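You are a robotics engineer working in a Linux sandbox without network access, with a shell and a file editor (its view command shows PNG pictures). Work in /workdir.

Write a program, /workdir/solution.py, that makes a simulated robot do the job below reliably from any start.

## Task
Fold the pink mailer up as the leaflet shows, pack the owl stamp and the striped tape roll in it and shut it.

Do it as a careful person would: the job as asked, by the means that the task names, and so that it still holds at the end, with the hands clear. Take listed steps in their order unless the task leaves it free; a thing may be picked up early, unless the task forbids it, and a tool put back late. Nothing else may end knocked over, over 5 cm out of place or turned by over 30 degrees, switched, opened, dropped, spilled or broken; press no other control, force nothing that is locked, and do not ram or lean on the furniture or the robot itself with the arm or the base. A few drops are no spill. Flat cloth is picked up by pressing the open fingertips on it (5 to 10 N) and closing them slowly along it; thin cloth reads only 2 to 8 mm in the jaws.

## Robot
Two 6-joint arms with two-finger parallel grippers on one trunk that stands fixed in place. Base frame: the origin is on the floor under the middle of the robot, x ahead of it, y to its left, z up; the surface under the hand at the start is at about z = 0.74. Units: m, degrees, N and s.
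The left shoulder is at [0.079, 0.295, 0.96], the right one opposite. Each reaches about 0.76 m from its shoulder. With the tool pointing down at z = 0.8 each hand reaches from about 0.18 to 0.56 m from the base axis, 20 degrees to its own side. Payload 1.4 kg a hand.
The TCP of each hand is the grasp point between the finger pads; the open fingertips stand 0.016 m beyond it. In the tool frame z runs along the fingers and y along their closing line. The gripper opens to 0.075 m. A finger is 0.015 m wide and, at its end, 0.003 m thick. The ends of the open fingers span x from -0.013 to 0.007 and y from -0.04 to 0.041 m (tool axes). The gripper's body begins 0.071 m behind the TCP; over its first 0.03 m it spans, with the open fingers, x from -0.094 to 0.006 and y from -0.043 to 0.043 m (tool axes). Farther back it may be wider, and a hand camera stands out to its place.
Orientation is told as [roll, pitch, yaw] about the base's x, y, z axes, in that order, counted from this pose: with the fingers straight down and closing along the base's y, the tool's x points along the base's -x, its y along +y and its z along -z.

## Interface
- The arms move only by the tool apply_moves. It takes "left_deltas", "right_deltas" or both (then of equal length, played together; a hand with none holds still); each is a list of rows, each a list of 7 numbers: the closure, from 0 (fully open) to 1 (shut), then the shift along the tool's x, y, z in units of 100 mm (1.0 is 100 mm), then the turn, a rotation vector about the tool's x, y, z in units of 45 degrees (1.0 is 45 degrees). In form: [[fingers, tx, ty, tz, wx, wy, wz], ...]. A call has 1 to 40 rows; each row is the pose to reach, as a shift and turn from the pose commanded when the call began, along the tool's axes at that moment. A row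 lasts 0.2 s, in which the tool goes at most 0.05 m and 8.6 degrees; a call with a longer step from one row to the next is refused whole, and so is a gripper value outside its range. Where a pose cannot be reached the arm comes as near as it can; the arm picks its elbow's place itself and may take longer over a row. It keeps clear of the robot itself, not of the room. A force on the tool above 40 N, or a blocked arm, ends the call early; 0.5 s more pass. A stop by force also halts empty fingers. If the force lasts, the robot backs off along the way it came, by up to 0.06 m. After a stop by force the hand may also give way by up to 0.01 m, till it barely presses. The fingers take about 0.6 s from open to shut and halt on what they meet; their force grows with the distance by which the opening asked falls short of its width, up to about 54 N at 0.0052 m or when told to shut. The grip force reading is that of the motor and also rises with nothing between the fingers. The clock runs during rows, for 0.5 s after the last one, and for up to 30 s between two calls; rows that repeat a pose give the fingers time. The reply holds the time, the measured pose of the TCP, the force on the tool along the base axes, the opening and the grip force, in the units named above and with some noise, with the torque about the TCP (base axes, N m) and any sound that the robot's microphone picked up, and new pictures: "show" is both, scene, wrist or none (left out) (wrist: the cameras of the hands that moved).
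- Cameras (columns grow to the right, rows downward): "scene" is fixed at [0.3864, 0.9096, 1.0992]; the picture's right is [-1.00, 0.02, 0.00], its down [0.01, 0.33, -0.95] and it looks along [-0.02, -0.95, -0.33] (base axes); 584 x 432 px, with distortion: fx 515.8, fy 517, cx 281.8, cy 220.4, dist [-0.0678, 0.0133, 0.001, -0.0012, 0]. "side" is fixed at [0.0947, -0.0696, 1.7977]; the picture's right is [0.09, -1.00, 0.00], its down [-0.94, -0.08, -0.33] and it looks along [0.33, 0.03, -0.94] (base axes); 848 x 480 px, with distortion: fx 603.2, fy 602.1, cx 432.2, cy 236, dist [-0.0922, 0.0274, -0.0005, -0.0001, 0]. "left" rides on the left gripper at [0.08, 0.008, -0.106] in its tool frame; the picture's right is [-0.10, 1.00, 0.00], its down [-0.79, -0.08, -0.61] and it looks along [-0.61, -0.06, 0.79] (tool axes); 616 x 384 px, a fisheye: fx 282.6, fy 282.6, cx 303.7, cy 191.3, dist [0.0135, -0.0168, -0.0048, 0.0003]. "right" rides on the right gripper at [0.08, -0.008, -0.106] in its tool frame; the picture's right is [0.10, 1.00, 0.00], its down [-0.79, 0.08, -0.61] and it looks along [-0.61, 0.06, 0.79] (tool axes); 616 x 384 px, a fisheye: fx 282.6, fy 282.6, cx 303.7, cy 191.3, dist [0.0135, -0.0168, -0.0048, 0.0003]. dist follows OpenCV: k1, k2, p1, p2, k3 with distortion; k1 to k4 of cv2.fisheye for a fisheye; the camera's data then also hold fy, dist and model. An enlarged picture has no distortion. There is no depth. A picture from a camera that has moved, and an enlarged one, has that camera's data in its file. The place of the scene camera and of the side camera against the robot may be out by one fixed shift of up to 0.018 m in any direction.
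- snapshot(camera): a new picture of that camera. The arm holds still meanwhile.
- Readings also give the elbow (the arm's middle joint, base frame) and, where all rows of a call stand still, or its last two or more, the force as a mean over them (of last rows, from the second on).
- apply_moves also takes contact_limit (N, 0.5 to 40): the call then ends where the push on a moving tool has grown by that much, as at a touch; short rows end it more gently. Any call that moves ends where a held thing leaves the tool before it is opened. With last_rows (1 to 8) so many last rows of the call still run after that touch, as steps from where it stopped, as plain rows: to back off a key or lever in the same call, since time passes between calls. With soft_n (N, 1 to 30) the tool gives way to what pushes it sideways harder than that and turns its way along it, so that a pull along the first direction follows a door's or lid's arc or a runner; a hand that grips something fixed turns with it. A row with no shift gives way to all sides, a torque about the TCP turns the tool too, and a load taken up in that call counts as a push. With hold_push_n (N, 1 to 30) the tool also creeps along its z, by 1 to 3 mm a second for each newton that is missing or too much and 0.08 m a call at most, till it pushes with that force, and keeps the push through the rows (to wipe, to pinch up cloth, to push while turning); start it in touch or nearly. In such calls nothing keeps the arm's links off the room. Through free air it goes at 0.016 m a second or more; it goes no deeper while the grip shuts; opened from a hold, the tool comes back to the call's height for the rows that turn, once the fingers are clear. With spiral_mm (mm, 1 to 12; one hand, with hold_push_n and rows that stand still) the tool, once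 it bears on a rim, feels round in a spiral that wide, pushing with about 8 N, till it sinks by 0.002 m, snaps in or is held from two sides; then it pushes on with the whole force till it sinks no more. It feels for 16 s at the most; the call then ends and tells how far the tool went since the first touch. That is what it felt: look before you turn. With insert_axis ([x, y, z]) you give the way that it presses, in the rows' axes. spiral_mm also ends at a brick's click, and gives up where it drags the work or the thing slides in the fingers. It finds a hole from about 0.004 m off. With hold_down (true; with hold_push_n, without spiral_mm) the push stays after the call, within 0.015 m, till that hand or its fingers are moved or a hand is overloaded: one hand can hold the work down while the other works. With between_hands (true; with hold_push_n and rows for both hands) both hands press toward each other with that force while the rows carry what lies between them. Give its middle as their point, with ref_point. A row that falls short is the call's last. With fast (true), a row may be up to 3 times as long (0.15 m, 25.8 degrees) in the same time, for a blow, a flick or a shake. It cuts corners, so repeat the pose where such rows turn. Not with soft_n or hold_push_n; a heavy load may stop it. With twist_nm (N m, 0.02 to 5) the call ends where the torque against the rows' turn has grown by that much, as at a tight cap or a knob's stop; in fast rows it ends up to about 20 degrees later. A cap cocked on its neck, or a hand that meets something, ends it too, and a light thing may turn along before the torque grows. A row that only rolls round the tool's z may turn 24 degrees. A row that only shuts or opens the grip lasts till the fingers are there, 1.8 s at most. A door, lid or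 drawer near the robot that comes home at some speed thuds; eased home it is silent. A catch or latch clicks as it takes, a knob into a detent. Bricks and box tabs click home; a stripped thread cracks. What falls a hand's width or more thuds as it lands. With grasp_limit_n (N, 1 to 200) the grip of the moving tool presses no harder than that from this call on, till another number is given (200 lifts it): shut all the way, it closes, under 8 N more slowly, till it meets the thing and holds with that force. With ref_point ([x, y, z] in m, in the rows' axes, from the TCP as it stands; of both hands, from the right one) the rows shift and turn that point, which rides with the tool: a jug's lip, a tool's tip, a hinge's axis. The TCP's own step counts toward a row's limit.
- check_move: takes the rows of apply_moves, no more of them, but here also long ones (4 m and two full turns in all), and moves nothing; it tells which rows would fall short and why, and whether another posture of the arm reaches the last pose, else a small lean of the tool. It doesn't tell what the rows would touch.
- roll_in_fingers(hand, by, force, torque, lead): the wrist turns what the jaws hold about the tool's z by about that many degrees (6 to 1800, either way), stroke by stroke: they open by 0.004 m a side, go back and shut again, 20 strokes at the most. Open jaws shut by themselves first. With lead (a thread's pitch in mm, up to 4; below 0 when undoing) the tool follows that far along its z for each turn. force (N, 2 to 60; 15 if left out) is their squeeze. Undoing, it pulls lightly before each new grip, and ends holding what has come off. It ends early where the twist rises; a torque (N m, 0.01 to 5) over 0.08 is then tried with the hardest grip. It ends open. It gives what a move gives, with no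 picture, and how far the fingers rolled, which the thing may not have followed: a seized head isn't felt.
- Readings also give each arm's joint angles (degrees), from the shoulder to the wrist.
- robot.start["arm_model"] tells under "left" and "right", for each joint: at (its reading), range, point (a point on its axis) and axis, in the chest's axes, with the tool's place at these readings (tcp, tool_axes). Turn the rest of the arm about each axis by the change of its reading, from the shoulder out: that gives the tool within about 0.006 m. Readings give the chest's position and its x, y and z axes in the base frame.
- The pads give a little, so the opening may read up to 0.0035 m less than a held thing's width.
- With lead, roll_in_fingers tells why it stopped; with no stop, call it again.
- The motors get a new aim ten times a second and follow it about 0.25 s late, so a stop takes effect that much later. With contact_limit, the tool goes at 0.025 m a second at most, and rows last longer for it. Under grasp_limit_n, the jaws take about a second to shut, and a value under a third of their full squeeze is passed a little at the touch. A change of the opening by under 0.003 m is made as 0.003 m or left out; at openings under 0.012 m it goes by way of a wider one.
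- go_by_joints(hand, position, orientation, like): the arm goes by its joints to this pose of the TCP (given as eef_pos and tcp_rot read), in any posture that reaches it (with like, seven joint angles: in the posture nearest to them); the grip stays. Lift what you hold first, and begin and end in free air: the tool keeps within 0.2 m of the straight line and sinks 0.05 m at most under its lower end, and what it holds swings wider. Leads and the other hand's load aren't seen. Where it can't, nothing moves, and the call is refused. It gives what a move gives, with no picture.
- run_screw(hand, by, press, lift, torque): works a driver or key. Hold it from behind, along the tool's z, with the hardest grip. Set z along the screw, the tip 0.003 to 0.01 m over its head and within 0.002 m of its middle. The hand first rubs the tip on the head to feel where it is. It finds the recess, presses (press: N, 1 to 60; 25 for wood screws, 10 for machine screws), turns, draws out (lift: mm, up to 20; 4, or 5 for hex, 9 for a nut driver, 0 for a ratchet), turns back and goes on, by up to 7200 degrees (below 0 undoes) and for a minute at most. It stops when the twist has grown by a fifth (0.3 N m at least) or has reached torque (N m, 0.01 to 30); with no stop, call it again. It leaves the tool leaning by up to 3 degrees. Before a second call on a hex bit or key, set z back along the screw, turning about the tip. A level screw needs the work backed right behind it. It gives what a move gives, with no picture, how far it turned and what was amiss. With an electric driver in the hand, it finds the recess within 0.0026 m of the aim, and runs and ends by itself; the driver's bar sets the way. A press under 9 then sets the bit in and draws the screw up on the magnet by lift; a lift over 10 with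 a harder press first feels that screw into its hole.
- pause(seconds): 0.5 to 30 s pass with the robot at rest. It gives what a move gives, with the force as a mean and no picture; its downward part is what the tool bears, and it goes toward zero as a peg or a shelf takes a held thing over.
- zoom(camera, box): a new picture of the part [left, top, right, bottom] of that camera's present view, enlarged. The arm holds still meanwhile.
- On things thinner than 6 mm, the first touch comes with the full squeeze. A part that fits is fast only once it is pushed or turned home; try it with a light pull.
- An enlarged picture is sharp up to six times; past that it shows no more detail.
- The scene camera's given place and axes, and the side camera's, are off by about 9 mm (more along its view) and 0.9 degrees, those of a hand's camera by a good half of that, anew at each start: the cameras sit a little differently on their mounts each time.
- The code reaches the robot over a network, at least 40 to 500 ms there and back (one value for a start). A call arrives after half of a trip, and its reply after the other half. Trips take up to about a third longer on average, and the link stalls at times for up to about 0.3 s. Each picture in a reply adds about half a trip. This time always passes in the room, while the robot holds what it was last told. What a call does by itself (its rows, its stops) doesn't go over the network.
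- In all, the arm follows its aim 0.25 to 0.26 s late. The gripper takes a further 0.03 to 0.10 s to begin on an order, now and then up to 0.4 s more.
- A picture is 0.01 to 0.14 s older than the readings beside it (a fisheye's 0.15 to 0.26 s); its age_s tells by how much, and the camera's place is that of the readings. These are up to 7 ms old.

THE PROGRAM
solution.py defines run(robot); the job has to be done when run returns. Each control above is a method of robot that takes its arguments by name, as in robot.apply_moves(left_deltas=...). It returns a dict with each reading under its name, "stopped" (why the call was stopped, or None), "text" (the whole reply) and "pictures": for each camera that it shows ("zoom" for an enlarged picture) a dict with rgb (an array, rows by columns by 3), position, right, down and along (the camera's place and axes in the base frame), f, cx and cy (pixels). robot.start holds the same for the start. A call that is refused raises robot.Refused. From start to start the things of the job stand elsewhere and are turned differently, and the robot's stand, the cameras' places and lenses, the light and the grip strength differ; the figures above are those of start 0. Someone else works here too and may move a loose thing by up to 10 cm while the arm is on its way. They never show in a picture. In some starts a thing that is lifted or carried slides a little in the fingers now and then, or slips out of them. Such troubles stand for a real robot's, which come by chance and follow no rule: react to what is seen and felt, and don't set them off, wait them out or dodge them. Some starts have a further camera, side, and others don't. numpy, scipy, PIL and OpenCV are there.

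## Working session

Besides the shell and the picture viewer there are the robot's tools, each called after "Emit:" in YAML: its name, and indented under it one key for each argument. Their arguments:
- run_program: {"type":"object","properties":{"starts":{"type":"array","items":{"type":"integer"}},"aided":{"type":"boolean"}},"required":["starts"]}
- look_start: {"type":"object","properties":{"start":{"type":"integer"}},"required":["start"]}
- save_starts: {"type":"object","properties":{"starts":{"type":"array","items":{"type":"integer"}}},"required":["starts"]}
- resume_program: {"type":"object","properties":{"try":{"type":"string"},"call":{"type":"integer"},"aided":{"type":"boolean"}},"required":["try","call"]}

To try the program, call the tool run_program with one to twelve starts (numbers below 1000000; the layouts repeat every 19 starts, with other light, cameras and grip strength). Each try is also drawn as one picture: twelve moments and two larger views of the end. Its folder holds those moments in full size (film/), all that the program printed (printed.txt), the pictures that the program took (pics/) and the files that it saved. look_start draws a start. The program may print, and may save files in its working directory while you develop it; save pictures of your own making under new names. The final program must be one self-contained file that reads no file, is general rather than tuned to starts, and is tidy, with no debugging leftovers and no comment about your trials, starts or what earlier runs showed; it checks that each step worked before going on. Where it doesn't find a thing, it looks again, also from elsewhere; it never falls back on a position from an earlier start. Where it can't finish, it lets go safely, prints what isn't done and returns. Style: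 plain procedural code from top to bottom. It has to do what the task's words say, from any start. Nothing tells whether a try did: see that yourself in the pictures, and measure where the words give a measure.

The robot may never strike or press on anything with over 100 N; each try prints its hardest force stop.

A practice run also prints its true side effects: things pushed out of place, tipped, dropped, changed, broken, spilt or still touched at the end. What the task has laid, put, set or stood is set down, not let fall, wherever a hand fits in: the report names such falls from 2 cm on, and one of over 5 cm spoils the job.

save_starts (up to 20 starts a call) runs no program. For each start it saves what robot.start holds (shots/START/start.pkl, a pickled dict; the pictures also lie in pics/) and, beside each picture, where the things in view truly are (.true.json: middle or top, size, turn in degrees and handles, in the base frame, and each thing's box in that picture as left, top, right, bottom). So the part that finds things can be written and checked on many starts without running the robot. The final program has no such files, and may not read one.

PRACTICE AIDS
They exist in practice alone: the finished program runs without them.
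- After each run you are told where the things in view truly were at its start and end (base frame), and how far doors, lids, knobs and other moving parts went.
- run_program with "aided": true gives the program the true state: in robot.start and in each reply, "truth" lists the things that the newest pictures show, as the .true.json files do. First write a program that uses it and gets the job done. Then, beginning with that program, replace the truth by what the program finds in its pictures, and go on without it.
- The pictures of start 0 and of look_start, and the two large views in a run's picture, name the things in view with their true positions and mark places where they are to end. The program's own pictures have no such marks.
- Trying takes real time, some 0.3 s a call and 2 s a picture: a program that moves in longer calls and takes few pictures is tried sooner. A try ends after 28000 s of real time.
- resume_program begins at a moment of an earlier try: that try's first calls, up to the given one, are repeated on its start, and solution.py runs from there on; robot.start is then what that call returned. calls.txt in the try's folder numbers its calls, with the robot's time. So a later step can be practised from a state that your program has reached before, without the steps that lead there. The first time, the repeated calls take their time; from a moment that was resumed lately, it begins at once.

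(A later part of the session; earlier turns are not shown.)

```bash
cd /workdir; ls; ls dev dev/p; wc -l solution.py dev/p/*.py; cat dev/p/final.sh; ls runs | tail -8
```

```text
__pycache__
dev
m.png
m0.png
m1.png
pics
runs
shots
solution.py
start0
dev:
blank_raw.png
cal0.py
clearB.pkl
e1.py
e2.py
e3.py
e4.py
e5.py
e6.py
e7.py
e8.py
ex0.py
ex1.py
kin0.py
lg.sh
lib0.py
lid.sh
mk.sh
mont.py
n
p
p_058
p_059
p_060
p_061
p_063
parts
pr.sh
pr0.py
rolls.py
rt.py
rt2.py
sd.sh
solution_063.py
t1.py
t10.py
t11.py
t12.py
t2.py
t3.py
t4.py
t5.py
t6.py
t7.py
t8.py
t9.py
tr.sh
txt.py
vis0.py
vis1.py
world0.py

dev/p:
core.py
dbg.py
dlib.py
dnoise.py
dpack.py
dry.py
e1.py
edges.pkl
edges.py
ev1.py
ev2.py
ev3.py
ev4.py
ev5.py
fake.py
feas.py
final.sh
find.py
head.py
lib.py
m1.py
main.py
mk.sh
model.py
ops.py
pack.py
place.py
plans.py
rep.py
rooms.pkl
rs.py
see.py
slipt.txt
sub.py
t1.py
t2.py
vis.py
world.py
x1.py
x2.py
x3.py
x4.py
x5.py
  2058 solution.py
   494 dev/p/core.py
    92 dev/p/dbg.py
    41 dev/p/dlib.py
    32 dev/p/dnoise.py
    21 dev/p/dpack.py
    41 dev/p/dry.py
    16 dev/p/e1.py
     9 dev/p/edges.py
    25 dev/p/ev1.py
    38 dev/p/ev2.py
    16 dev/p/ev3.py
    32 dev/p/ev4.py
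    14 dev/p/ev5.py
    31 dev/p/fake.py
    15 dev/p/feas.py
   125 dev/p/find.py
     7 dev/p/head.py
    13 dev/p/lib.py
    35 dev/p/m1.py
    77 dev/p/main.py
   103 dev/p/model.py
   519 dev/p/ops.py
   181 dev/p/pack.py
   163 dev/p/place.py
    33 dev/p/plans.py
    20 dev/p/rep.py
     6 dev/p/rs.py
   169 dev/p/see.py
     4 dev/p/sub.py
     9 dev/p/t1.py
     6 dev/p/t2.py
   148 dev/p/vis.py
   156 dev/p/world.py
    35 dev/p/x1.py
    13 dev/p/x2.py
     8 dev/p/x3.py
    13 dev/p/x4.py
     3 dev/p/x5.py
  4821 total
#!/bin/bash
# the clean build
cd /workdir/dev/p; cat head.py core.py model.py vis.py world.py find.py see.py place.py ops.py pack.py main.py | grep -v '#D$' > /workdir/solution.py; python3 -m py_compile /workdir/solution.py && wc /workdir/solution.py; python3 -m pyflakes /workdir/solution.py 2>&1 | head
067_start201
067_start202
067_start203
067_start204
067_start205
067_start206
067_start207
068_start94
```

```bash
cd /workdir/dev/p; cat pack.py
```

```text
# ---------------------------------------------------------------- packing

ITEMS = {'owl stamp': 0.042, 'tape roll': 0.048}
PAD = np.array([-0.003, 0, 0.009])
PAD_HEIGHT = 0.011
TRAY_FLOOR = 0.004
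SLOT = 0.028
OPEN_BOX = {'front wall': 90, 'back wall': 89, 'lid': 0, 'tuck flap': 0, 'left outer wall': 90, 'right outer wall': 90}


def pick_ways(name, turn, lean, higher):
    """The fingers close on a thing's sides; higher up where the tray's rim is in the way."""
    M = np.linalg.inv(S.box) @ flat_pose(*S.places[name])
    R = frame(-UP, M[:3, :3] @ rot(UP, turn) @ V) @ rot(V, lean)
    on_tray = (np.abs(apply(np.linalg.inv(flat_pose(*S.places['tray'])), [*S.places[name][:2], TABLE])[:2]) < [0.06, 0.09]).all()
    place = M[:3, 3] + (PAD_HEIGHT + higher + (TRAY_FLOOR if on_tray else CARD * in_mailer(name))) * UP
    longer = 0.008 * (name == 'owl stamp' and turn % 180 > 0)
    grip = grip_for(ITEMS[name] + longer + (0.008 if in_mailer(name) else 0.02))
    ways = [way(place + z * UP, R, grip, PAD) for z in (0.1, 0.025, 0)] + [way(place, R, grip_for(ITEMS[name] + longer), PAD)]
    return ways, abs(lean) * 1e-4 + 0.6 * higher + longer


def put_ways(name, at, sign, lean):
    R, place = frame(-UP, sign * U) @ rot(V, lean), at * U + (CARD + PAD_HEIGHT) * UP
    ways = [way(place + z * UP, R, grip_for(ITEMS[name] + 0.004), PAD) for z in (0.085, 0.012, 0)]
    return ways[:2] + [pushing(ways[2], -3 * UP)], abs(lean) * 1e-4


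def in_mailer(name):
    return (np.abs(apply(np.linalg.inv(S.box), [*S.places[name][:2], TABLE])[:2]) < [0.066, 0.036]).all()


def picks(name, hands=HANDS, leans=range(-45, 46, 15)):
    turns = range(0, 360, 90 if name == 'owl stamp' else 20)
    furnish(without=name)
    found = rated(options(pick_ways, product([name], turns, leans, (0, 0.005)), card_but(), most=300), S.box, hands)
    furnish()
    return found


def put_job(name, h, leans):
    slots = [-np.sign(at[0]) * SLOT for at in S.packed.values()] or [-SLOT, SLOT]
    return options(put_ways, product([name], slots, (1, -1), leans), card_but(['base'], **OPEN_BOX), hands=[h], least=0.009), None


def seek(name):
    """Looks for a thing all over the table, from afar and then from nearer."""
    for attempt in range(5):
        views = overview() if not attempt else [glance(apply(np.linalg.inv(S.box), [*S.places['tray'][:2], TABLE]) * (attempt % 2), 90 * attempt)]
        if any(find_item(views, name, middle, 0.16) for middle in (S.places['tray'], *grid((0.3, 0.55), (0, 0.28, -0.28), [0]))):
            return
    raise Trouble('the %s is not to be seen' % name)


def holds(h, name):
    return ITEMS[name] - 0.007 < S.last[h + '_opening'] < ITEMS[name] + 0.011


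def stays(h, name):
    """Has a hand look at a thing and tells whether it is seen to lie where it was."""
    view, expected = picture(h), S.places[name]
    seen = find_item([view], name, expected, 0.025) or find_item([view], name, expected, 0.13)
    return seen and np.linalg.norm((S.places[name] - expected)[:2]) < 0.012


def reach_for(name, hands, leans):
    """Brings an open hand just over a thing, following it if it is moved; gives the hand, its lean and the waypoints to take it."""
    for attempt in range(5):
        found = picks(name, hands, leans)
        if not found:
            raise Trouble('the %s is out of reach' % name)
        o = min(found, key=lambda o: apart(S.box @ o.ways[0].pose, S.command[o.hand])[1] * 4e-5 - merit(o.room, o.cost))
        h, heading = o.hand, o.choice[1] + S.places[name][2]
        go_line(o)  #D
        park(OTHER[h])
        travel(h, o.ways[0])
        if stays(h, name):
            turn = heading - S.places[name][2]
            ways, _ = pick_ways(name, turn if name == 'tape roll' else 90 * round(turn / 90), *o.choice[2:])
            settle(h, ways[1], 0.002)
            if attempt > 2 or stays(h, name):
                return h, o.choice[2], ways[:3]
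            follow(0.01, **{h: ways[0]})
    raise Trouble('the %s is not where it was' % name)


def make_way(name):
    """Slides the mailer off a thing that lies too near it for the hands."""
    goals = np.clip(flat_place(S.box) + ring(0.08, 0), *WORKSPACE)
    for goal in sorted(goals, key=lambda goal: -np.linalg.norm((goal - S.places[name])[:2]))[:12]:
        path = route_to(goal)
        if path is not None:
            return carry(path)


def pick_up(name):
    """Takes a thing with the hand and the lean with which it can also be put into the mailer."""
    def jobs():
        found = [o for o in picks(name) if o.room > 0.006]
        return [put_job(name, h, {o.choice[2] for o in found if o.hand == h}) for h in HANDS]

    seek(name)
    if any(puts for puts, _ in jobs()):
        put, _ = plan(jobs)
        h, lean, ways = reach_for(name, [put.hand], [put.choice[3]])
    else:
        if not in_mailer(name):
            make_way(name)
        h, lean, ways = reach_for(name, HANDS, (0, -15, -30))
    follow(0.006, rest=1, **{h: ways[2]})
    line('down', h, PAD)  #D
    for w in ways:
        w.grip = 1.
    follow(rest=5, limit=20, **{h: ways[2]})
    line('gripped', h, PAD)  #D
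    if not holds(h, name):
        raise Trouble('the %s is not in the fingers' % name)
    S.carrying, S.taken = h, SimpleNamespace(lean=lean, box=S.box, ways=ways)
    del S.places[name]
    furnish()
    follow(0.01, **{h: ways[1::-1]})


def put_in(name):
    """Sets the thing in the fingers down in the mailer."""
    h = S.carrying
    found = best(S.box, [put_job(name, h, [S.taken.lean])])
    o = found.worker if found else plan(lambda: [put_job(name, h, [S.taken.lean])])[0]
    go_line(o)  #D
    ways, free = o.ways, o.ways[2].grip
    for w in ways:
        w.grip = 1.
    park(OTHER[h])
    inject_drop(h, ways[0])  #D
    travel(h, ways[0])
    still_there(h)
    if not holds(h, name):
        raise Trouble('the %s has slipped' % name)
    settle(h, ways[0], 0.0015)
    line('above', h, PAD)  #D
    track(h, [shifted(ways[1], 0.03 * UP), ways[1]], 0.008)
    follow(0.004, rest=1, **{h: ways[2]})
    line('set', h, PAD)  #D
    S.carrying = None
    for w in ways:
        w.grip = grip_for(max(S.last[h + '_opening'] + 0.005, 2 * HALF_OPEN * (1 - free)))
    follow(rest=3, limit=200, **{h: ways[2]})
    line('opened', h, PAD)  #D
    follow(0.008, **{h: [pushing(ways[2], NO_FORCE), ways[1], ways[0]]})
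    S.packed[name] = o.choice[1], 0
    check(h)


def put_back(h):
    """Sets the thing in the fingers down where it was taken."""
    ways = [taken_along(S.taken.box, w) for w in S.taken.ways]
    travel(h, ways[0])
    follow(0.006, rest=1, **{h: ways[1:]})
    S.carrying = None
    draw_back(h, grip_for(S.last[h + '_opening'] + 0.01), 0, 0.09)


def pack(names):
    """Puts a thing into the mailer and sees that it lies there."""
    name, S.folds = names[0], []
    if S.carrying and not holds(S.carrying, name):
        S.carrying = None
    if not S.carrying:
        pick_up(name)
    put_in(name)
    at = apply(S.box, [*S.packed.pop(name), 0])
    for turn in (90, 0, 180):
        view = glance(np.array([0, -0.01, 0.02]), turn)
        loosen(0.004, 2)
        take_in([view])
        if find_item([view], name, (*at[:2], 0), 0.04) and in_mailer(name):
            S.packed[name] = apply(np.linalg.inv(S.box), [*S.places.pop(name)[:2], TABLE])[:2]
            return
    raise Trouble('the %s does not lie in the mailer' % name)
```

```bash
cd /workdir/dev/p; cat main.py; cat place.py
```

```text
# ---------------------------------------------------------------- the job

def recover():
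    """Frees the hands and takes a fresh look at the mailer and at the folds that were being made."""
    free_hands()
    for h in HANDS:
        park(h)
    loosen(0.015, 5)
    if not look(*HANDS, *S.fixed, folds=S.folds):
        raise Trouble('the mailer is not to be seen')


def insist(what, action, left_to_do):
    """Repeats an action on what is left of a step till nothing is."""
    S.tried = []
    for _ in range(2 * len(left_to_do()) + 4):
        if not left_to_do():
            break
        try:
            action(left_to_do())
            mark(what)  #D
        except (Trouble, S.robot.Refused) as trouble:
            print('Trying again to %s: %s' % (what, trouble))
            troubled()  #D
            recover()
    if left_to_do():
        raise Trouble('could not %s' % what)


def short_of(angle, names):
    return lambda: [name for name in names if S.angles[name] < angle]


def lid_work():
    flaps = short_of(84, WINGS)() + short_of(40, ['tuck flap'])()
    return [] if S.shut else flaps * int(S.angles['lid'] < 60) + ['lid']


def finish_lid(names):
    """The wings come first, also if one has been pushed open again, then the tuck flap and then the lid itself."""
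    if names[0] in WINGS:
        curl([name for name in names if name in WINGS])
    elif names[0] == 'tuck flap':
        bend_tuck()
    else:
        shut_lid()


STEPS = [('lift the back ears', flip, short_of(9, BACK_EARS)),
         ('fold the back ears', sweep, short_of(78, BACK_EARS)),
         ('lift the front and side flaps', flip, short_of(9, ['front wall', *INNER_WALLS])),
         ('crease the back wall', crease_back_wall, short_of(38, ['back wall'])),
         ('fold the front wall up', sweep, short_of(83, ['front wall'])),
         ('fold the front ears in', curl, short_of(78, FRONT_EARS)),
         ('lock the sides', roll_side, lambda: [side for side in SIDE if side not in S.locked]),
         ('pack the stamp and the tape', pack, lambda: [name for name in ITEMS if name not in S.packed]),
         ('shut the lid', finish_lid, lid_work)]


def run(robot):
    set_up(robot)
    steps = list(STEPS)
    try:
        survey()
        while steps:
            insist(*steps[0])
            steps.pop(0)
    except (Trouble, robot.Refused) as trouble:
        print('Stopped: %s. Still to do: %s.' % (trouble, ', '.join(step[0] for step in steps)))
        free_hands()
    for h in HANDS:
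        with suppress(Trouble, robot.Refused):
            if S.carrying == h:
                put_back(h)
            park(h)


# ---------------------------------------------------------------- taking hold

CARD = 2 * HALF
LEANS = range(-30, 41, 10)


def press_ways(spot, across, grip, sign, lean, force):
    """Two fingertips come down on flat card and press it."""
    R = frame(rot(across, lean) @ -UP, sign * np.cross(across, UP))
    tip = corner(R, -UP) * [1, 0, 1]
    ways = [way(spot + z * UP, R, grip, tip) for z in (0.05, 0.012, CARD)]
    return ways + [pushing(ways[-1], -force * UP)], abs(lean) * 1e-4


def clamp_ways(name, at, sign, lean, force=0, most=180):
    """The fingers take an upright panel by its faces, from above, and press it down; they lean it back to the most that it may stand at."""
    hinge, out, up, axis = crease(name, at)
    along, normal = rot(axis, S.angles[name]) @ out, rot(axis, S.angles[name]) @ up
    R = frame(rot(normal, lean) @ -along, sign * axis)
    place = hinge + (PANELS[name].length - 0.023) * along
    ways = [way(place + z * along, R, 0.55) for z in (0.05, 0.034, 0)] + [way(place, R, 1.), way(place, R, 1., force=-force * along)]
    back, spring = rot(axis, min(0, most - S.angles[name])), 0.4 * np.clip(S.angles[name] - most, 0, 8)
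    return ways + [way(hinge + back @ (place - hinge), back @ R, 1., force=-force * along - spring * normal)], abs(lean) * 1.2e-4


def hold(o):
    h, ways = approach(o)
    settle(h, ways[1], 0.002)
    follow(0.005, rest=1, **{h: ways[2:]})
    S.holding[h] = ways[-2::-1]
    line('hold', h, ways[1].point)  #D


def let_go(h):
    ways, S.holding[h] = S.holding[h], None
    follow(0.008, 3, **{h: ways})


# ---------------------------------------------------------------- placing the mailer

CLEAR = 0.018
WORKSPACE = np.array([[0.24, -0.08, -175], [0.5, 0.32, -5]])
HANDY = np.array([0.39, 0.13, -90])


def card_room(places):
    """How far the mailer stays from the things round it, and its base from the table's edge, at each of some places."""
    M = np.array(list(panel_frames(np.eye(4), S.angles).values()))[EDGE_PANEL[::3]]
    dots = laid_out(np.einsum('nij,nj->ni', M[:, :3, :3], EDGE_POINTS[::3]) + M[:, :3, 3], places)
    base = laid_out(border(0.088, 0.052, 0, 2) if S.angles['back wall'] > 20 else border(0.06, 0.05, 0, 2) + 0.055 * V, places)
    return np.minimum(S.things.query(dots, distance_upper_bound=0.03)[0].min(1), base[..., 0].min(1) - S.edge + 0.008)


def route_to(goal):
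    """Places through which the mailer can slide to a goal without brushing anything, or None."""
    here = flat_place(S.box)
    need = min(CLEAR, card_room(here[None])[0]) - 0.004
    middles = [(here + goal) / 2, np.r_[goal[:2], here[2]], np.r_[here[:2], goal[2]]]
    for aside, middle in product([(0, 0, 0), (0, 0.04, 0), (-0.03, 0.02, 0), (-0.03, 0.07, 0)], middles):
        legs = [(here, middle + aside), (middle + aside, goal)]
        path = np.concatenate([np.linspace(a, b, 2 + int(np.abs((b - a) / [0.012, 0.012, 4]).max()))[1:] for a, b in legs])
        if card_room(path).min() >= need:
            return path


def better_place(jobs, least_cost, top):
    """The route to a place where one of the jobs can be done with more merit than that, or None."""
    here, path = flat_place(S.box), None
    places = np.random.default_rng(0).uniform(*WORKSPACE, (4000, 3))
    if not handles():
        places[:, 2] = here[2]
    places = places[card_room(places) > CLEAR]
    scale = [0.025, 0.025, 6e-5]
    effort = np.linalg.norm((places - here) * scale, axis=1) + np.linalg.norm((places - HANDY) * scale, axis=1) - np.linalg.norm((here - HANDY) * scale)
    for count, i in enumerate(np.argsort(effort)):
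        if merit(ROOMY, least_cost) - effort[i] < top or path is not None and count > 250:
            break
        found = best(flat_pose(*places[i]), jobs)
        if found and found.merit - effort[i] > top:
            route = route_to(places[i])
            if route is not None:
                path, top = route, found.merit - effort[i]
                S.why = 'room %.0f cost %.0f/%.0f n%d' % (found.room * 1000, found.cost * 1000, least_cost * 1000, count)  #D
    return path


def plan(make_jobs):
    """Chooses one of some jobs and the hands' ways for it, after moving the mailer if the arms lack room where it lies."""
    for moves_left in range(4, -1, -1):
        jobs = [job for job in make_jobs() if [] not in job]
        found = best(S.box, jobs)
        least_cost = min([sum(min(group.options[0].cost for group in side) for side in job if side) for job in jobs], default=0)
        if not jobs or not moves_left or found and found.merit > merit(0.012, least_cost + 0.004):
            break
        if moves_left == 4:
            find_tray(overview())
        path = better_place(jobs, least_cost, found.merit + 0.003 if found else -np.inf)
        if path is None:
            break
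        print('  move', np.round(flat_place(S.box), 3), '->', np.round(path[-1], 3), S.why, 'from', found and '%.0f cost %.0f' % (found.room * 1000, found.cost * 1000))  #D
        carry(path)
    if found is None:
        raise Trouble('no room for the hands')
    S.room = found.room  #D
    return found.worker, found.helper


def handles():
    """Places on upright panels by which the mailer can be taken."""
    if S.angles['front wall'] > 65:
        return [('front wall', at) for at in (-0.04, -0.02, 0.02, 0.04)] + [(side + ' outer wall', -0.025) for side in S.locked]
    return [(name, 0.0775) for name in BACK_EARS if S.angles[name] > 65]


def taken_along(M, w):
    M = np.linalg.inv(S.box) @ M
    return way(apply(M @ w.pose, w.point), M[:3, :3] @ w.pose[:3, :3], w.grip, w.point, w.force)


def carry_ways(name, at, sign, lean, path):
    ways, _ = clamp_ways(name, at, sign, lean)
    return ways[:4] + [taken_along(M, ways[3]) for M in path] + [taken_along(path[-1], w) for w in ways[2::-1]], 0.01 * (1 + ways[0].pose[2, 2])


def drag_ways(turn, sign, lean, path):
    """With nothing to take hold of, the shut fingers press on the blank's middle and slide it."""
    ways, cost = press_ways(np.array([0, 0.06, 0]), rot(UP, turn) @ U, 1., sign, lean, 9)
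    pull = pushing(ways[3], ways[3].force + 7 * unit((np.linalg.inv(S.box) @ path[-1])[:3, 3]))
    return ways + [taken_along(M, pull) for M in path] + [taken_along(path[-1], w) for w in ways[::-1]], cost


def carry(path):
    """Slides the mailer along a path, or as far along it as one grasp allows."""
    free = [h for h in HANDS if h != S.carrying]
    for share in (1, 0.7, 0.45, 0.25):
        part = [flat_pose(*place) for place in path[:int(np.ceil(len(path) * share))]]
        ways = [group for name, at in handles()
                for group in options(carry_ways, product([name], [at], (1, -1), range(-45, 46, 15), [part]), moved=card_but([name]), hands=free)]
        found = best(S.box, [(ways or options(drag_ways, product(range(0, 180, 30), (1, -1), (-15, 0, 15), [part]), moved=card_but()), None)])
        if found and found.room > 0.005:
            break
    if not found:
        raise Trouble('the mailer cannot be moved')
    S.room = found.room  #D
    h, ways = approach(found.worker)
    settle(h, ways[1], 0.002)
    follow(0.006, rest=1, **{h: ways[2:4]})
    before = true_pose(h)
    if handles():
        ways = [taken_along(M, standing(h)) for M in part]
        follow(0.012, 4, rest=1, **{h: ways})
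        settle(h, ways[-1], 0.003)
    else:
        follow(0.012, 4, rest=1, **{h: ways[4:-4]})
    after = true_pose(h)
    line('carried', h, TIP)  #D
    draw_back(h, 0.55 if handles() else 1., 0, 0.055)
    R = rotv(logr(after[:3, :3] @ before[:3, :3].T) * UP)
    S.box = T((apply(after, TIP) - R @ apply(before, TIP)) * [1, 1, 0], R) @ S.box
    loosen(0.008, 3)
    check(h)
```

```bash
cd /workdir/dev/p; cat core.py
```

```text
import re
from contextlib import suppress
from copy import deepcopy
from itertools import product
from types import SimpleNamespace

import cv2
import numpy as np
from scipy.spatial import cKDTree
from scipy.spatial.distance import cdist
from scipy.spatial.transform import Rotation as Rot

HANDS = ('left', 'right')
OTHER = {'left': 'right', 'right': 'left'}
SIDE = {'left': -1, 'right': 1}
TABLE = 0.74
U, V, UP = np.eye(3)
NO_FORCE, NOTHING = np.zeros(3), np.zeros((0, 3))
S = SimpleNamespace(carrying=None, clicks=0, places={}, packed={}, locked=[], folds=(), tried=[], adrift=set(), shut=False)


class Trouble(Exception):
    """A step did not go as planned."""


# ---------------------------------------------------------------- geometry

def unit(v):
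    return np.asarray(v, float) / np.linalg.norm(v)


def cs(deg):
    return np.cos(np.radians(deg)), np.sin(np.radians(deg))


def rotv(v):
    return cv2.Rodrigues(np.asarray(v, float))[0]


def rot(axis, deg):
    return rotv(unit(axis) * np.radians(deg))


def logr(R):
    return Rot.from_matrix(R).as_rotvec()


def T(p, R):
    M = np.eye(4)
    M[:3, :3], M[:3, 3] = R, p
    return M


def apply(M, P):
    return np.asarray(P) @ M[:3, :3].T + M[:3, 3]


def frame(z, x):
    """Tool axes with the fingers along z and the tool's x as near to x as can be."""
    z = unit(z)
    x = unit(x - z * (np.asarray(x) @ z))
    return np.c_[x, np.cross(z, x), z]


def blend(A, B, t):
    return T(A[:3, 3] * (1 - t) + B[:3, 3] * t, A[:3, :3] @ rotv(logr(A[:3, :3].T @ B[:3, :3]) * t))


def apart(A, B):
    return np.linalg.norm(A[:3, 3] - B[:3, 3]), np.degrees(np.linalg.norm(logr(A[:3, :3].T @ B[:3, :3])))


# ---------------------------------------------------------------- the arms

JOINTS = [0, 1, 3, 4, 5, 6]
STIFFNESS = np.array([80, 80, 80, 10, 10, 10.])
HALF_OPEN = 0.0375
MOST_LAG = 0.088
TIP = np.array([0.001, 0, 0.016])
PARKED = {'left': np.array([-25, -20, 90, 70, 80, -50.]), 'right': np.array([5, -20, 90, 70, 110, -40.])}


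def chain(axes, points, tool, q):
    """Tool poses, joint axes and joint points for rows of joint angles."""
    q = np.radians(np.atleast_2d(q))
    R, p = np.tile(np.eye(3), (len(q), 1, 1)), np.zeros((len(q), 3))
    ax, pt = [], []
    for i in range(6):
        ax.append(R @ axes[i])
        pt.append(R @ points[i] + p)
        R = R @ Rot.from_rotvec(q[:, i:i + 1] * axes[i]).as_matrix()
        p = pt[-1] - R @ points[i]
    M = np.tile(np.eye(4), (len(q), 1, 1))
    M[:, :3, :3], M[:, :3, 3] = R, p
    return M @ tool, np.stack(ax, 1), np.stack(pt, 1)


def read_arms(start):
    """Both arm models, turned to all joints at zero."""
    S.arm = {}
    for h in HANDS:
        m, chest = start['arm_model'][h], np.array(start['chest position'])
        axes = np.array([unit(m['axis'][j]) for j in JOINTS])
        tool = T(m['tcp'] + chest, Rot.from_matrix(np.array(m['tool_axes']).T).as_matrix())
        M, ax, pt = chain(axes, np.array(m['point'])[JOINTS] + chest, tool, -np.array(m['at'])[JOINTS])
        S.arm[h] = SimpleNamespace(axes=ax[0], points=pt[0], tool=M[0], range=np.array(m['range'])[JOINTS])


def fk(h, q):
    a = S.arm[h]
    return chain(a.axes, a.points, a.tool, q)


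def ik(h, G):
    """Elbow-up joint angles for a stack of tool poses; out of reach, the elbow comes out overstretched."""
    a, s = S.arm[h], SIDE[h]
    P = a.points
    wrist = np.array([P[5, 0], P[0, 1], P[5, 2]])
    D = np.reshape(G, (-1, 4, 4)) @ np.linalg.inv(a.tool)
    W = D[:, :3, :3] @ wrist + D[:, :3, 3] - P[0]
    yaw = np.arctan2(W[:, 1], W[:, 0])
    M = Rot.from_rotvec(-yaw[:, None] * UP).as_matrix() @ D[:, :3, :3]
    pitch = np.arctan2(s * M[:, 0, 1], s * M[:, 2, 1])
    roll = np.arctan2(s * M[:, 1, 0], -s * M[:, 1, 2])
    upper, fore, link = [(b - c)[2] + 1j * (b - c)[0] for b, c in ((P[2], P[1]), (P[3], P[2]), (wrist, P[3]))]
    end = W[:, 2] + 1j * np.hypot(W[:, 0], W[:, 1]) - (P[1] - P[0]) @ [1j, 0, 1] - link * np.exp(1j * pitch)
    cosine = (abs(end) ** 2 - abs(upper) ** 2 - abs(fore) ** 2) / (2 * abs(upper) * abs(fore))
    elbow = np.arccos(np.clip(cosine, -1, 1)) - np.angle(fore / upper) - 2 * np.maximum(cosine - 1, 0)
    shoulder = np.angle(end / (upper + fore * np.exp(1j * elbow)))
    bend = np.angle(np.exp(1j * (pitch - shoulder - elbow)))
    return np.degrees(np.c_[s * yaw, shoulder, elbow, bend, np.arccos(np.clip(M[:, 1, 1], -1, 1)), roll])


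def joints(h, reply=None):
    return np.array((reply or S.last)[h + '_joint angles'])[JOINTS]


def reading(h, reply=None):
    r = reply or S.last
    return T(r[h + '_eef_pos'], Rot.from_euler('xyz', r[h + '_tcp_rot'], degrees=True).as_matrix() * [-1, 1, -1])


def true_pose(h, reply=None):
    """The tool's pose with the joint offsets that the cameras have found."""
    q = joints(h, reply)
    M = fk(h, [q, q + S.offset[h]])[0]
    return reading(h, reply) @ np.linalg.inv(M[0]) @ M[1]


def in_box(h, point=TIP):
    """Where a point of the tool is, in the mailer's frame."""
    return apply(np.linalg.inv(S.box) @ true_pose(h), point)


def way(place, R, grip, point=TIP, force=NO_FORCE):
    """A waypoint in the mailer's frame: the tool's point at that place, pushing with that force."""
    return SimpleNamespace(pose=T(place - R @ point, R), grip=grip, point=np.asarray(point), force=np.asarray(force, float))


def pushing(w, force):
    return SimpleNamespace(**{**vars(w), 'force': np.asarray(force, float)})


def shifted(w, by):
    return way(apply(w.pose, w.point) + by, w.pose[:3, :3], w.grip, w.point)


def swung(w, hinge, axis, angle):
    """A waypoint turned round a line; its force stays."""
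    R = rot(axis, angle)
    return SimpleNamespace(**{**vars(w), 'pose': T(hinge - R @ hinge, R) @ w.pose})


def grip_for(gap):
    return float(np.clip(1 - gap / (2 * HALF_OPEN), 0, 1))


def corner(R, toward, grip=1., finger=None):
    """The corner of the fingertips that leads in a direction."""
    y = HALF_OPEN * (1 - grip)
    ys = (-y - 0.0025, y + 0.0025) if finger is None else (finger * y, finger * (y + 0.0025))
    C = np.array(list(product((-0.0046, 0.0065), ys, [0.016])))
    lead = C @ R.T @ toward
    weight = np.exp((lead - lead.max()) / 0.0004)
    return weight @ C / weight.sum()


def stacked(ways):
    return SimpleNamespace(poses=np.array([w.pose for w in ways]), points=np.array([apply(w.pose, w.point) for w in ways]),
                           forces=np.array([w.force for w in ways]), grips=np.array([w.grip for w in ways]))


def aims(h, rows, box):
    """Joint angles at stacked waypoints, and the angles to command so that the soft joints give the forces there."""
    q = ik(h, box @ rows.poses)
    _, ax, pt = fk(h, q)
    torques = np.einsum('nji,ni->nj', np.cross(ax, apply(box, rows.points)[:, None] - pt), rows.forces @ box[:3, :3].T)
    return q, q - S.offset[h] + np.degrees(torques / STIFFNESS)


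# ---------------------------------------------------------------- room to move

FINGER_BALLS = np.array([(1, 1.5, 12, 4), (4, 4, -10, 5), (-16, 3, 0, 4), (-27, 5, -18, 6), (0, 8, -32, 9), (-48, 8, -34, 9),
                         (-70, 10, -46, 10), (-85, 11, -56, 10), (-4, 11, -56, 11), (-44, 11, -56, 11)]) / 1000
BODY_BALLS = np.array([(x, y, -83, 14) for x in (-8, -44, -80) for y in (-30, 0, 30)]
                      + [(-44, 0, -115, 29), (10, 0, -120, 10), (40, 0, -120, 10), (80, 0, -115, 20)]) / 1000
BALL_RADII = np.r_[np.tile(FINGER_BALLS[:, 3], 2), BODY_BALLS[:, 3], 0.045, 0.04, 0.04, 0.038, [0.033] * 4, 0.045, 0.05, [0.042] * 4]
EVERY_BALL = np.arange(len(BALL_RADII))
PAST_TIPS, BODY, ARM = np.delete(EVERY_BALL[:33], [0, 1, 2, 10, 11, 12]), EVERY_BALL[20:33], EVERY_BALL[33:]
BEAM = np.array([[-0.1, -0.42, 0.8], [0.16, 0.42, 0.86]])
SELF_GAP = 0.009
RIGHTMOST = -0.46
ROOMY = 0.02


def hand_balls(M, grip):
    """Centres of the spheres that stand for fingers, gripper and camera."""
    gap = HALF_OPEN * (1 - np.broadcast_to(grip, len(M)))[:, None, None] * V
    fingers = FINGER_BALLS[:, :3] + gap
    local = np.concatenate([fingers, fingers * [1, -1, 1], np.tile(BODY_BALLS[:, :3], (len(M), 1, 1))], 1)
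    return local @ M[:, :3, :3].transpose(0, 2, 1) + M[:, None, :3, 3]


def balls(h, q, grip):
    """The hand's spheres and those of wrist, forearm and upper arm."""
    M, ax, pt = fk(h, q)
    arm = [pt[:, j] + k * ax[:, j] for j, k in ((4, -0.026), (4, 0.02), (3, -0.02), (3, 0.02))]
    forearm = pt[:, 2] - pt[:, 3]
    arm += [pt[:, 3] + t * (0.94 * forearm + 0.23 * np.cross(ax[:, 2], forearm)) for t in np.linspace(0.2, 0.95, 5)]
    arm += [pt[:, 2] + t * (pt[:, 1] - pt[:, 2]) for t in np.linspace(0, 0.8, 5)]
    return np.concatenate([hand_balls(M, grip), np.stack(arm, 1)], 1)


def balls_now(h):
    return balls(h, np.array([joints(h) + S.offset[h], ik(h, S.command[h])[0]]), S.grip[h])


def joint_room(h, q):
    """Distance from the joints' ends, at 2 mm a degree, row by row."""
    lo, hi = S.arm[h].range.T
    return 0.002 * np.minimum(q - lo - [0, 0, 20, 0, 8, 0], hi - q - [0, 0, 0, 0, 8, 0]).min(-1)


def beam_room(B):
    out = np.maximum(BEAM[0] - B, B - BEAM[1])
    return (np.linalg.norm(np.maximum(out, 0), axis=-1) + np.minimum(out.max(-1), 0) - BALL_RADII).min(-1)


def wall_room(B):
    return (B[..., 1] - RIGHTMOST - BALL_RADII).min(-1)


def gaps(B, tree, which, floor=-np.inf):
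    """Distance of some of the spheres from a cloud of points and from a floor, row by row."""
    B = B[:, which]
    return (np.minimum(B[..., 2] - floor, tree.query(B, distance_upper_bound=0.1)[0]) - BALL_RADII[which]).min(-1)


def arm_room(A, B):
    """Distance between any of some poses of one arm and any of the other's."""
    return (cdist(A.reshape(-1, 3), B.reshape(-1, 3)) - np.tile(BALL_RADII, len(A))[:, None] - np.tile(BALL_RADII, len(B))).min()


def options(make, choices, card=NOTHING, handled=NOTHING, moved=NOTHING, hands=HANDS, most=150, least=0):
    """The ways of doing a step, in the mailer's frame, in which the hand clears the card.

    Only the fingers may touch what is handled; what is moved goes with the hand from the fourth waypoint on."""
    found, trees = [], [cKDTree(points) for points in (card, handled, moved)]
    for choice in choices:
        ways, cost = make(*choice)
        if ways:
            rows = stacked(ways)
            B = hand_balls(rows.poses, rows.grips)
            room = min(gaps(B, trees[0], PAST_TIPS, 0).min() + 0.006, gaps(B, trees[1], BODY).min(), gaps(B[:4], trees[2], PAST_TIPS).min() + 0.006)
            if room > least:
                found.append(SimpleNamespace(ways=ways, cost=cost + max(0, 0.014 - room), make=make, choice=choice))
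    found = sorted(found, key=lambda o: o.cost)[:most]
    return [SimpleNamespace(options=found, hands=hands, rows=stacked([w for o in found for w in o.ways]), card=cKDTree(np.r_[card, handled]),
                            owner=np.repeat(np.arange(len(found)), [len(o.ways) for o in found]))] if found else []


def label(h, o):
    return h, *filter(np.isscalar, o.choice)


def merit(room, cost):
    return min(room, ROOMY) + 0.15 * min(room, 0.05) - cost


def rated(groups, box, hands=HANDS):
    """The options that the arms can carry out with the mailer at this place, best first."""
    found = []
    for group, h in [(group, h) for group in groups for h in group.hands if h in hands]:
        rows, room = group.rows, np.full(len(group.options), np.inf)
        q, told = aims(h, rows, box)
        on_table = np.where(rows.forces[:, 2] < -5, apply(box, rows.points)[:, 0] - S.edge, 1)
        np.minimum.at(room, group.owner, np.min([joint_room(h, q - S.offset[h]), joint_room(h, told), on_table], 0))
        i = np.flatnonzero(room[group.owner] > 0)
        if not len(i):
            continue
        B, C = balls(h, q[i], rows.grips[i]), balls(h, told[i], rows.grips[i])
        lag = np.linalg.norm((fk(h, told[i] + S.offset[h])[0] - box @ rows.poses[i])[:, :3, 3], axis=1)
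        np.minimum.at(room, group.owner[i], np.min([
            beam_room(B), beam_room(C) - SELF_GAP, wall_room(B), 2 * (MOST_LAG - lag),
            gaps(B, S.things, EVERY_BALL) + 0.004, gaps(apply(np.linalg.inv(box), B), group.card, ARM, 0) + 0.006], 0))
        for k in np.flatnonzero(room > 0):
            own, o = group.owner[i] == k, group.options[k]
            cost = o.cost + 0.003 * S.tried.count(label(h, o))
            found.append(SimpleNamespace(**{**vars(o), 'cost': cost}, hand=h, room=room[k], balls=B[own], told=C[own]))
    return sorted(found, key=lambda o: -merit(o.room, o.cost))


def best(box, jobs):
    """The best way to do one of some jobs, each a pair of options for a working and (or None) a helping hand; None if there is none."""
    found, top, parked = None, -np.inf, {h: balls(h, PARKED[h], 0.) for h in HANDS}
    for workers, helpers in jobs:
        workers = rated(workers, box)[:40]
        helpers = helpers if helpers is None else rated(helpers, box, {OTHER[a.hand] for a in workers})
        for a in workers:
            idle = SimpleNamespace(room=1, cost=0, balls=parked[OTHER[a.hand]], told=parked[OTHER[a.hand]])
            for b in [idle] if helpers is None else [b for b in helpers if b.hand != a.hand][:30]:
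                room, cost = min(a.room, b.room), a.cost + b.cost
                if merit(room, cost) > top:
                    room = min(room, arm_room(a.balls[::2], b.balls[-1:]), arm_room(a.told[::-2], b.told[-1:]) - 0.005)
                if room > 0 and merit(room, cost) > top:
                    top = merit(room, cost)
                    found = SimpleNamespace(worker=a, helper=b, room=room, cost=cost, merit=top)
    return found


# ---------------------------------------------------------------- moving

def note(reply):
    if 'left_eef_pos' in reply:
        S.last = reply
    S.clicks += 'click' in reply['text']
    return reply


def play(poses, grips, **settings):
    """Sends commanded poses row by row; raises Trouble where the robot does not get through."""
    done, short, count = 0, 0, len(next(iter(poses.values())))
    while done < count:
        rows, part = {}, slice(done, done + 40)
        for h in poses:
            steps = np.linalg.inv(S.command[h]) @ np.array(poses[h][part])
            rows[h + '_deltas'] = np.c_[grips[h][part], steps[:, :3, 3] * 10, np.degrees(logr(steps[:, :3, :3])) / 45].tolist()
        reply = note(S.robot.apply_moves(**rows, **settings))
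        cut = re.search(r'(?:stopped in|as the arm can:) rows? (\d+)', reply['text'])
        done = min(count, done + (int(cut[1]) if cut else 40))
        for h in poses:
            S.command[h], S.grip[h] = poses[h][done - 1], grips[h][done - 1]
        if cut or reply['stopped']:
            S.adrift = set(HANDS)
        short += sum(map(float, re.findall(r'short by ([\d.]+) m', reply['text'])))
        if short > 0.015:
            raise Trouble('a pose is out of reach')
        if reply['stopped']:
            wanted, S.command = S.command, {h: reading(h) for h in HANDS}
            if S.carrying or 'left the tool' not in reply['stopped']:
                raise Trouble('a move was cut short: %s' % reply['stopped'])
            steps = np.linspace(0, 1, 5)[1:]
            play({h: [blend(S.command[h], wanted[h], t) for t in steps] for h in HANDS}, {h: [S.grip[h]] * len(steps) for h in HANDS})


def pin(h):
    """A call that is cut short leaves the commanded pose known only roughly; this sets it outright, in free air."""
    if h in S.adrift:
        angles = Rot.from_matrix(S.command[h][:3, :3] * [-1, 1, -1]).as_euler('xyz', degrees=True)
        with suppress(S.robot.Refused):
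            note(S.robot.go_by_joints(hand=h, position=S.command[h][:3, 3].tolist(), orientation=angles.tolist(), like=list(S.last[h + '_joint angles'])))
            S.adrift.remove(h)


def follow(step=0.02, turn=6., rest=0, limit=None, **ways):
    """Moves one or both hands through waypoints, together; step and turn are the most per row."""
    ways = {h: w if isinstance(w, list) else [w] for h, w in ways.items()}
    goals, poses, grips = {}, {}, {}
    for h, W in ways.items():
        q, told = aims(h, stacked(W), S.box)
        goals[h] = S.box @ np.array([w.pose for w in W]) @ np.linalg.inv(fk(h, q)[0]) @ fk(h, told + S.trim[h])[0]
        poses[h], grips[h] = [S.command[h]], [S.grip[h]]
    for k in range(max(map(len, ways.values()))):
        ends = {h: min(k, len(ways[h]) - 1) for h in ways}
        n = max(1, int(np.ceil(np.divide([apart(poses[h][-1], goals[h][ends[h]]) for h in ways], [step, turn]).max())))
        for h, j in ends.items():
            begin = poses[h][-1]
            poses[h] += [blend(begin, goals[h][j], (i + 1) / n) for i in range(n)]
            grips[h] += list(np.linspace(grips[h][-1], ways[h][j].grip, n + 1)[1:])
    play({h: p[1:] + p[-1:] * rest for h, p in poses.items()}, {h: g[1:] + g[-1:] * rest for h, g in grips.items()},
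         **({} if limit is None else {'grasp_limit_n': limit}))


def retrim(h, w, gain=1., most=3.):
    """Takes what the joints fall short of a waypoint into the next commands; gives the miss of its point."""
    short = aims(h, stacked([w]), S.box)[0][0] - ik(h, true_pose(h))[0]
    S.trim[h] = np.clip(S.trim[h] + gain * short, -most, most)
    return np.linalg.norm(in_box(h, w.point) - apply(w.pose, w.point))


def settle(h, w, within=0.001):
    """Brings a hand to a waypoint in free air, against the joints' friction."""
    for _ in range(4):
        follow(rest=1, **{h: w})
        if np.linalg.norm(in_box(h, w.point) - apply(w.pose, w.point)) < within:
            return
        retrim(h, w)


def track(h, ways, step=0.005, sticks=np.inf):
    """Follows waypoints one by one, making up for what the hand falls short of each; only in height where it pushes so hard that it sticks."""
    for w in ways:
        follow(step, 4, **{h: w})
        line('t %s' % np.round(apply(w.pose, w.point) * 1000), h, w.point)  #D
        aside = (in_box(h, w.point) - apply(w.pose, w.point)) * [1, 1, 0] * (np.linalg.norm(w.force) > sticks)
        if retrim(h, shifted(w, aside), 0.7, np.array([2.5, 2.5, 2.5, 7, 7, 7])) > 0.02:
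            raise Trouble('the %s hand is held up' % h)


def standing(h, grip=None):
    """The waypoint at which a hand stands."""
    here = np.linalg.inv(S.box) @ true_pose(h)
    return way(apply(here, TIP), here[:3, :3], S.grip[h] if grip is None else grip)


def draw_back(h, grip, back, up):
    """A hand stops pushing, opens where it stands and leaves backward and upward, as far as the robot's body lets it."""
    S.trim[h] = np.zeros(6)
    free = standing(h, grip)
    for share in (1, 0.7, 0.4, 0):
        out = [shifted(free, -back * share * t * free.pose[:3, 2] + up * z * UP) for t, z in ((0.7, 0.2), (1, 1))]
        q = aims(h, stacked(out), S.box)[1]
        if min(joint_room(h, q).min(), beam_room(balls(h, q, grip)).min() - SELF_GAP) > 0.003:
            break
    follow(0.005, **{h: standing(h)})
    follow(0.008, limit=None if S.carrying == h else 200, **{h: [free, free, free, *out]})


def joint_line(h, a, b):
    return np.linspace(a, b, 2 + int(max(np.abs(a - b).max() / 4, *np.divide(apart(*fk(h, [a, b])[0]), [0.015, 5]))))[1:]


def free_route(h, begin, end, grips):
    """The shortest roomy way between two postures; it may be tight only near its ends, and only if they are."""
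    card, other = cKDTree(apply(S.box, card_points(PANELS))), balls_now(OTHER[h])
    load = 0.035 * (S.carrying == h)

    def rooms(q):
        found = []
        for grip in grips:
            B = balls(h, q + S.offset[h], grip)
            things = [np.minimum(gaps(B, tree, EVERY_BALL, TABLE), tree.query(B[:, [0, 10]].mean(1))[0] - load) for tree in (card, S.things)]
            beam = np.minimum(beam_room(B), beam_room(balls(h, q, grip)) - SELF_GAP)
            found.append(np.c_[things[0], things[1], beam, wall_room(B), [arm_room(b[None], other) for b in B]])
        return np.min(found, 0), B[:, 0]

    (first, last), tips = rooms(np.array([begin, end]))

    def roomy(q, gain):
        room, tip = rooms(q)
        near = [at - 0.003 + gain * np.linalg.norm(tip - there, axis=1)[:, None] for at, there in zip((first, last), tips)]
        return (room >= np.minimum([0.03] + [ROOMY] * 4, np.minimum(*near))).all()

    dice, (lo, hi), centre = np.random.default_rng(0), S.arm[h].range.T, (begin + end) / 2
    middle = np.clip(centre + dice.normal(size=(400, 6)) * [20, 25, 20, 20, 20, 20] * dice.uniform(0.1, 1.2, (400, 1)), lo + 12, hi - 12)
    routes = [[begin, m, end] for m in [centre, *middle]]
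    routes += [r for r in ([begin, begin + m - centre, end + m - centre, end] for m in middle) if joint_room(h, np.array(r[1:3])).min() > 0.01]
    routes.sort(key=lambda r: np.linalg.norm(np.diff(r, axis=0) * [2, 2, 2, 1, 1, 0.5], axis=1).sum())
    for gain, route in product((0.3, 0.15, 0), routes):
        if roomy(np.array(route[1:-1]), gain):
            path = np.concatenate([joint_line(h, a, b) for a, b in zip(route, route[1:])])
            if roomy(path, gain):
                return path
    raise Trouble('no free way for the %s hand' % h)


def travel(h, goal, grip=None):
    """Takes a hand through free air to a waypoint, or to joint angles with a grip."""
    pin(h)
    S.trim[h] = np.zeros(6)
    end, grip = (aims(h, stacked([goal]), S.box)[1][0], goal.grip) if grip is None else (goal, grip)
    poses, M = [S.command[h]], fk(h, free_route(h, ik(h, S.command[h])[0], end, {grip, S.grip[h]}))[0]
    for here, ahead in zip(M, [*M[1:], None]):
        while (np.divide(apart(poses[-1], here), [0.045, 8.]) > 1).any():
            poses.append(blend(poses[-1], here, 0.9 / np.divide(apart(poses[-1], here), [0.045, 8.]).max()))
        if ahead is None or (np.divide(apart(poses[-1], ahead), [0.04, 8.]) > 1).any():
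            poses.append(here)
    poses = poses[1:] + poses[-1:]
    play({h: poses}, {h: [grip] * len(poses)})


def park(h):
    if apart(S.command[h], fk(h, PARKED[h])[0][0])[0] > 0.01:
        travel(h, PARKED[h], S.grip[h] if S.carrying == h else 0.)
```

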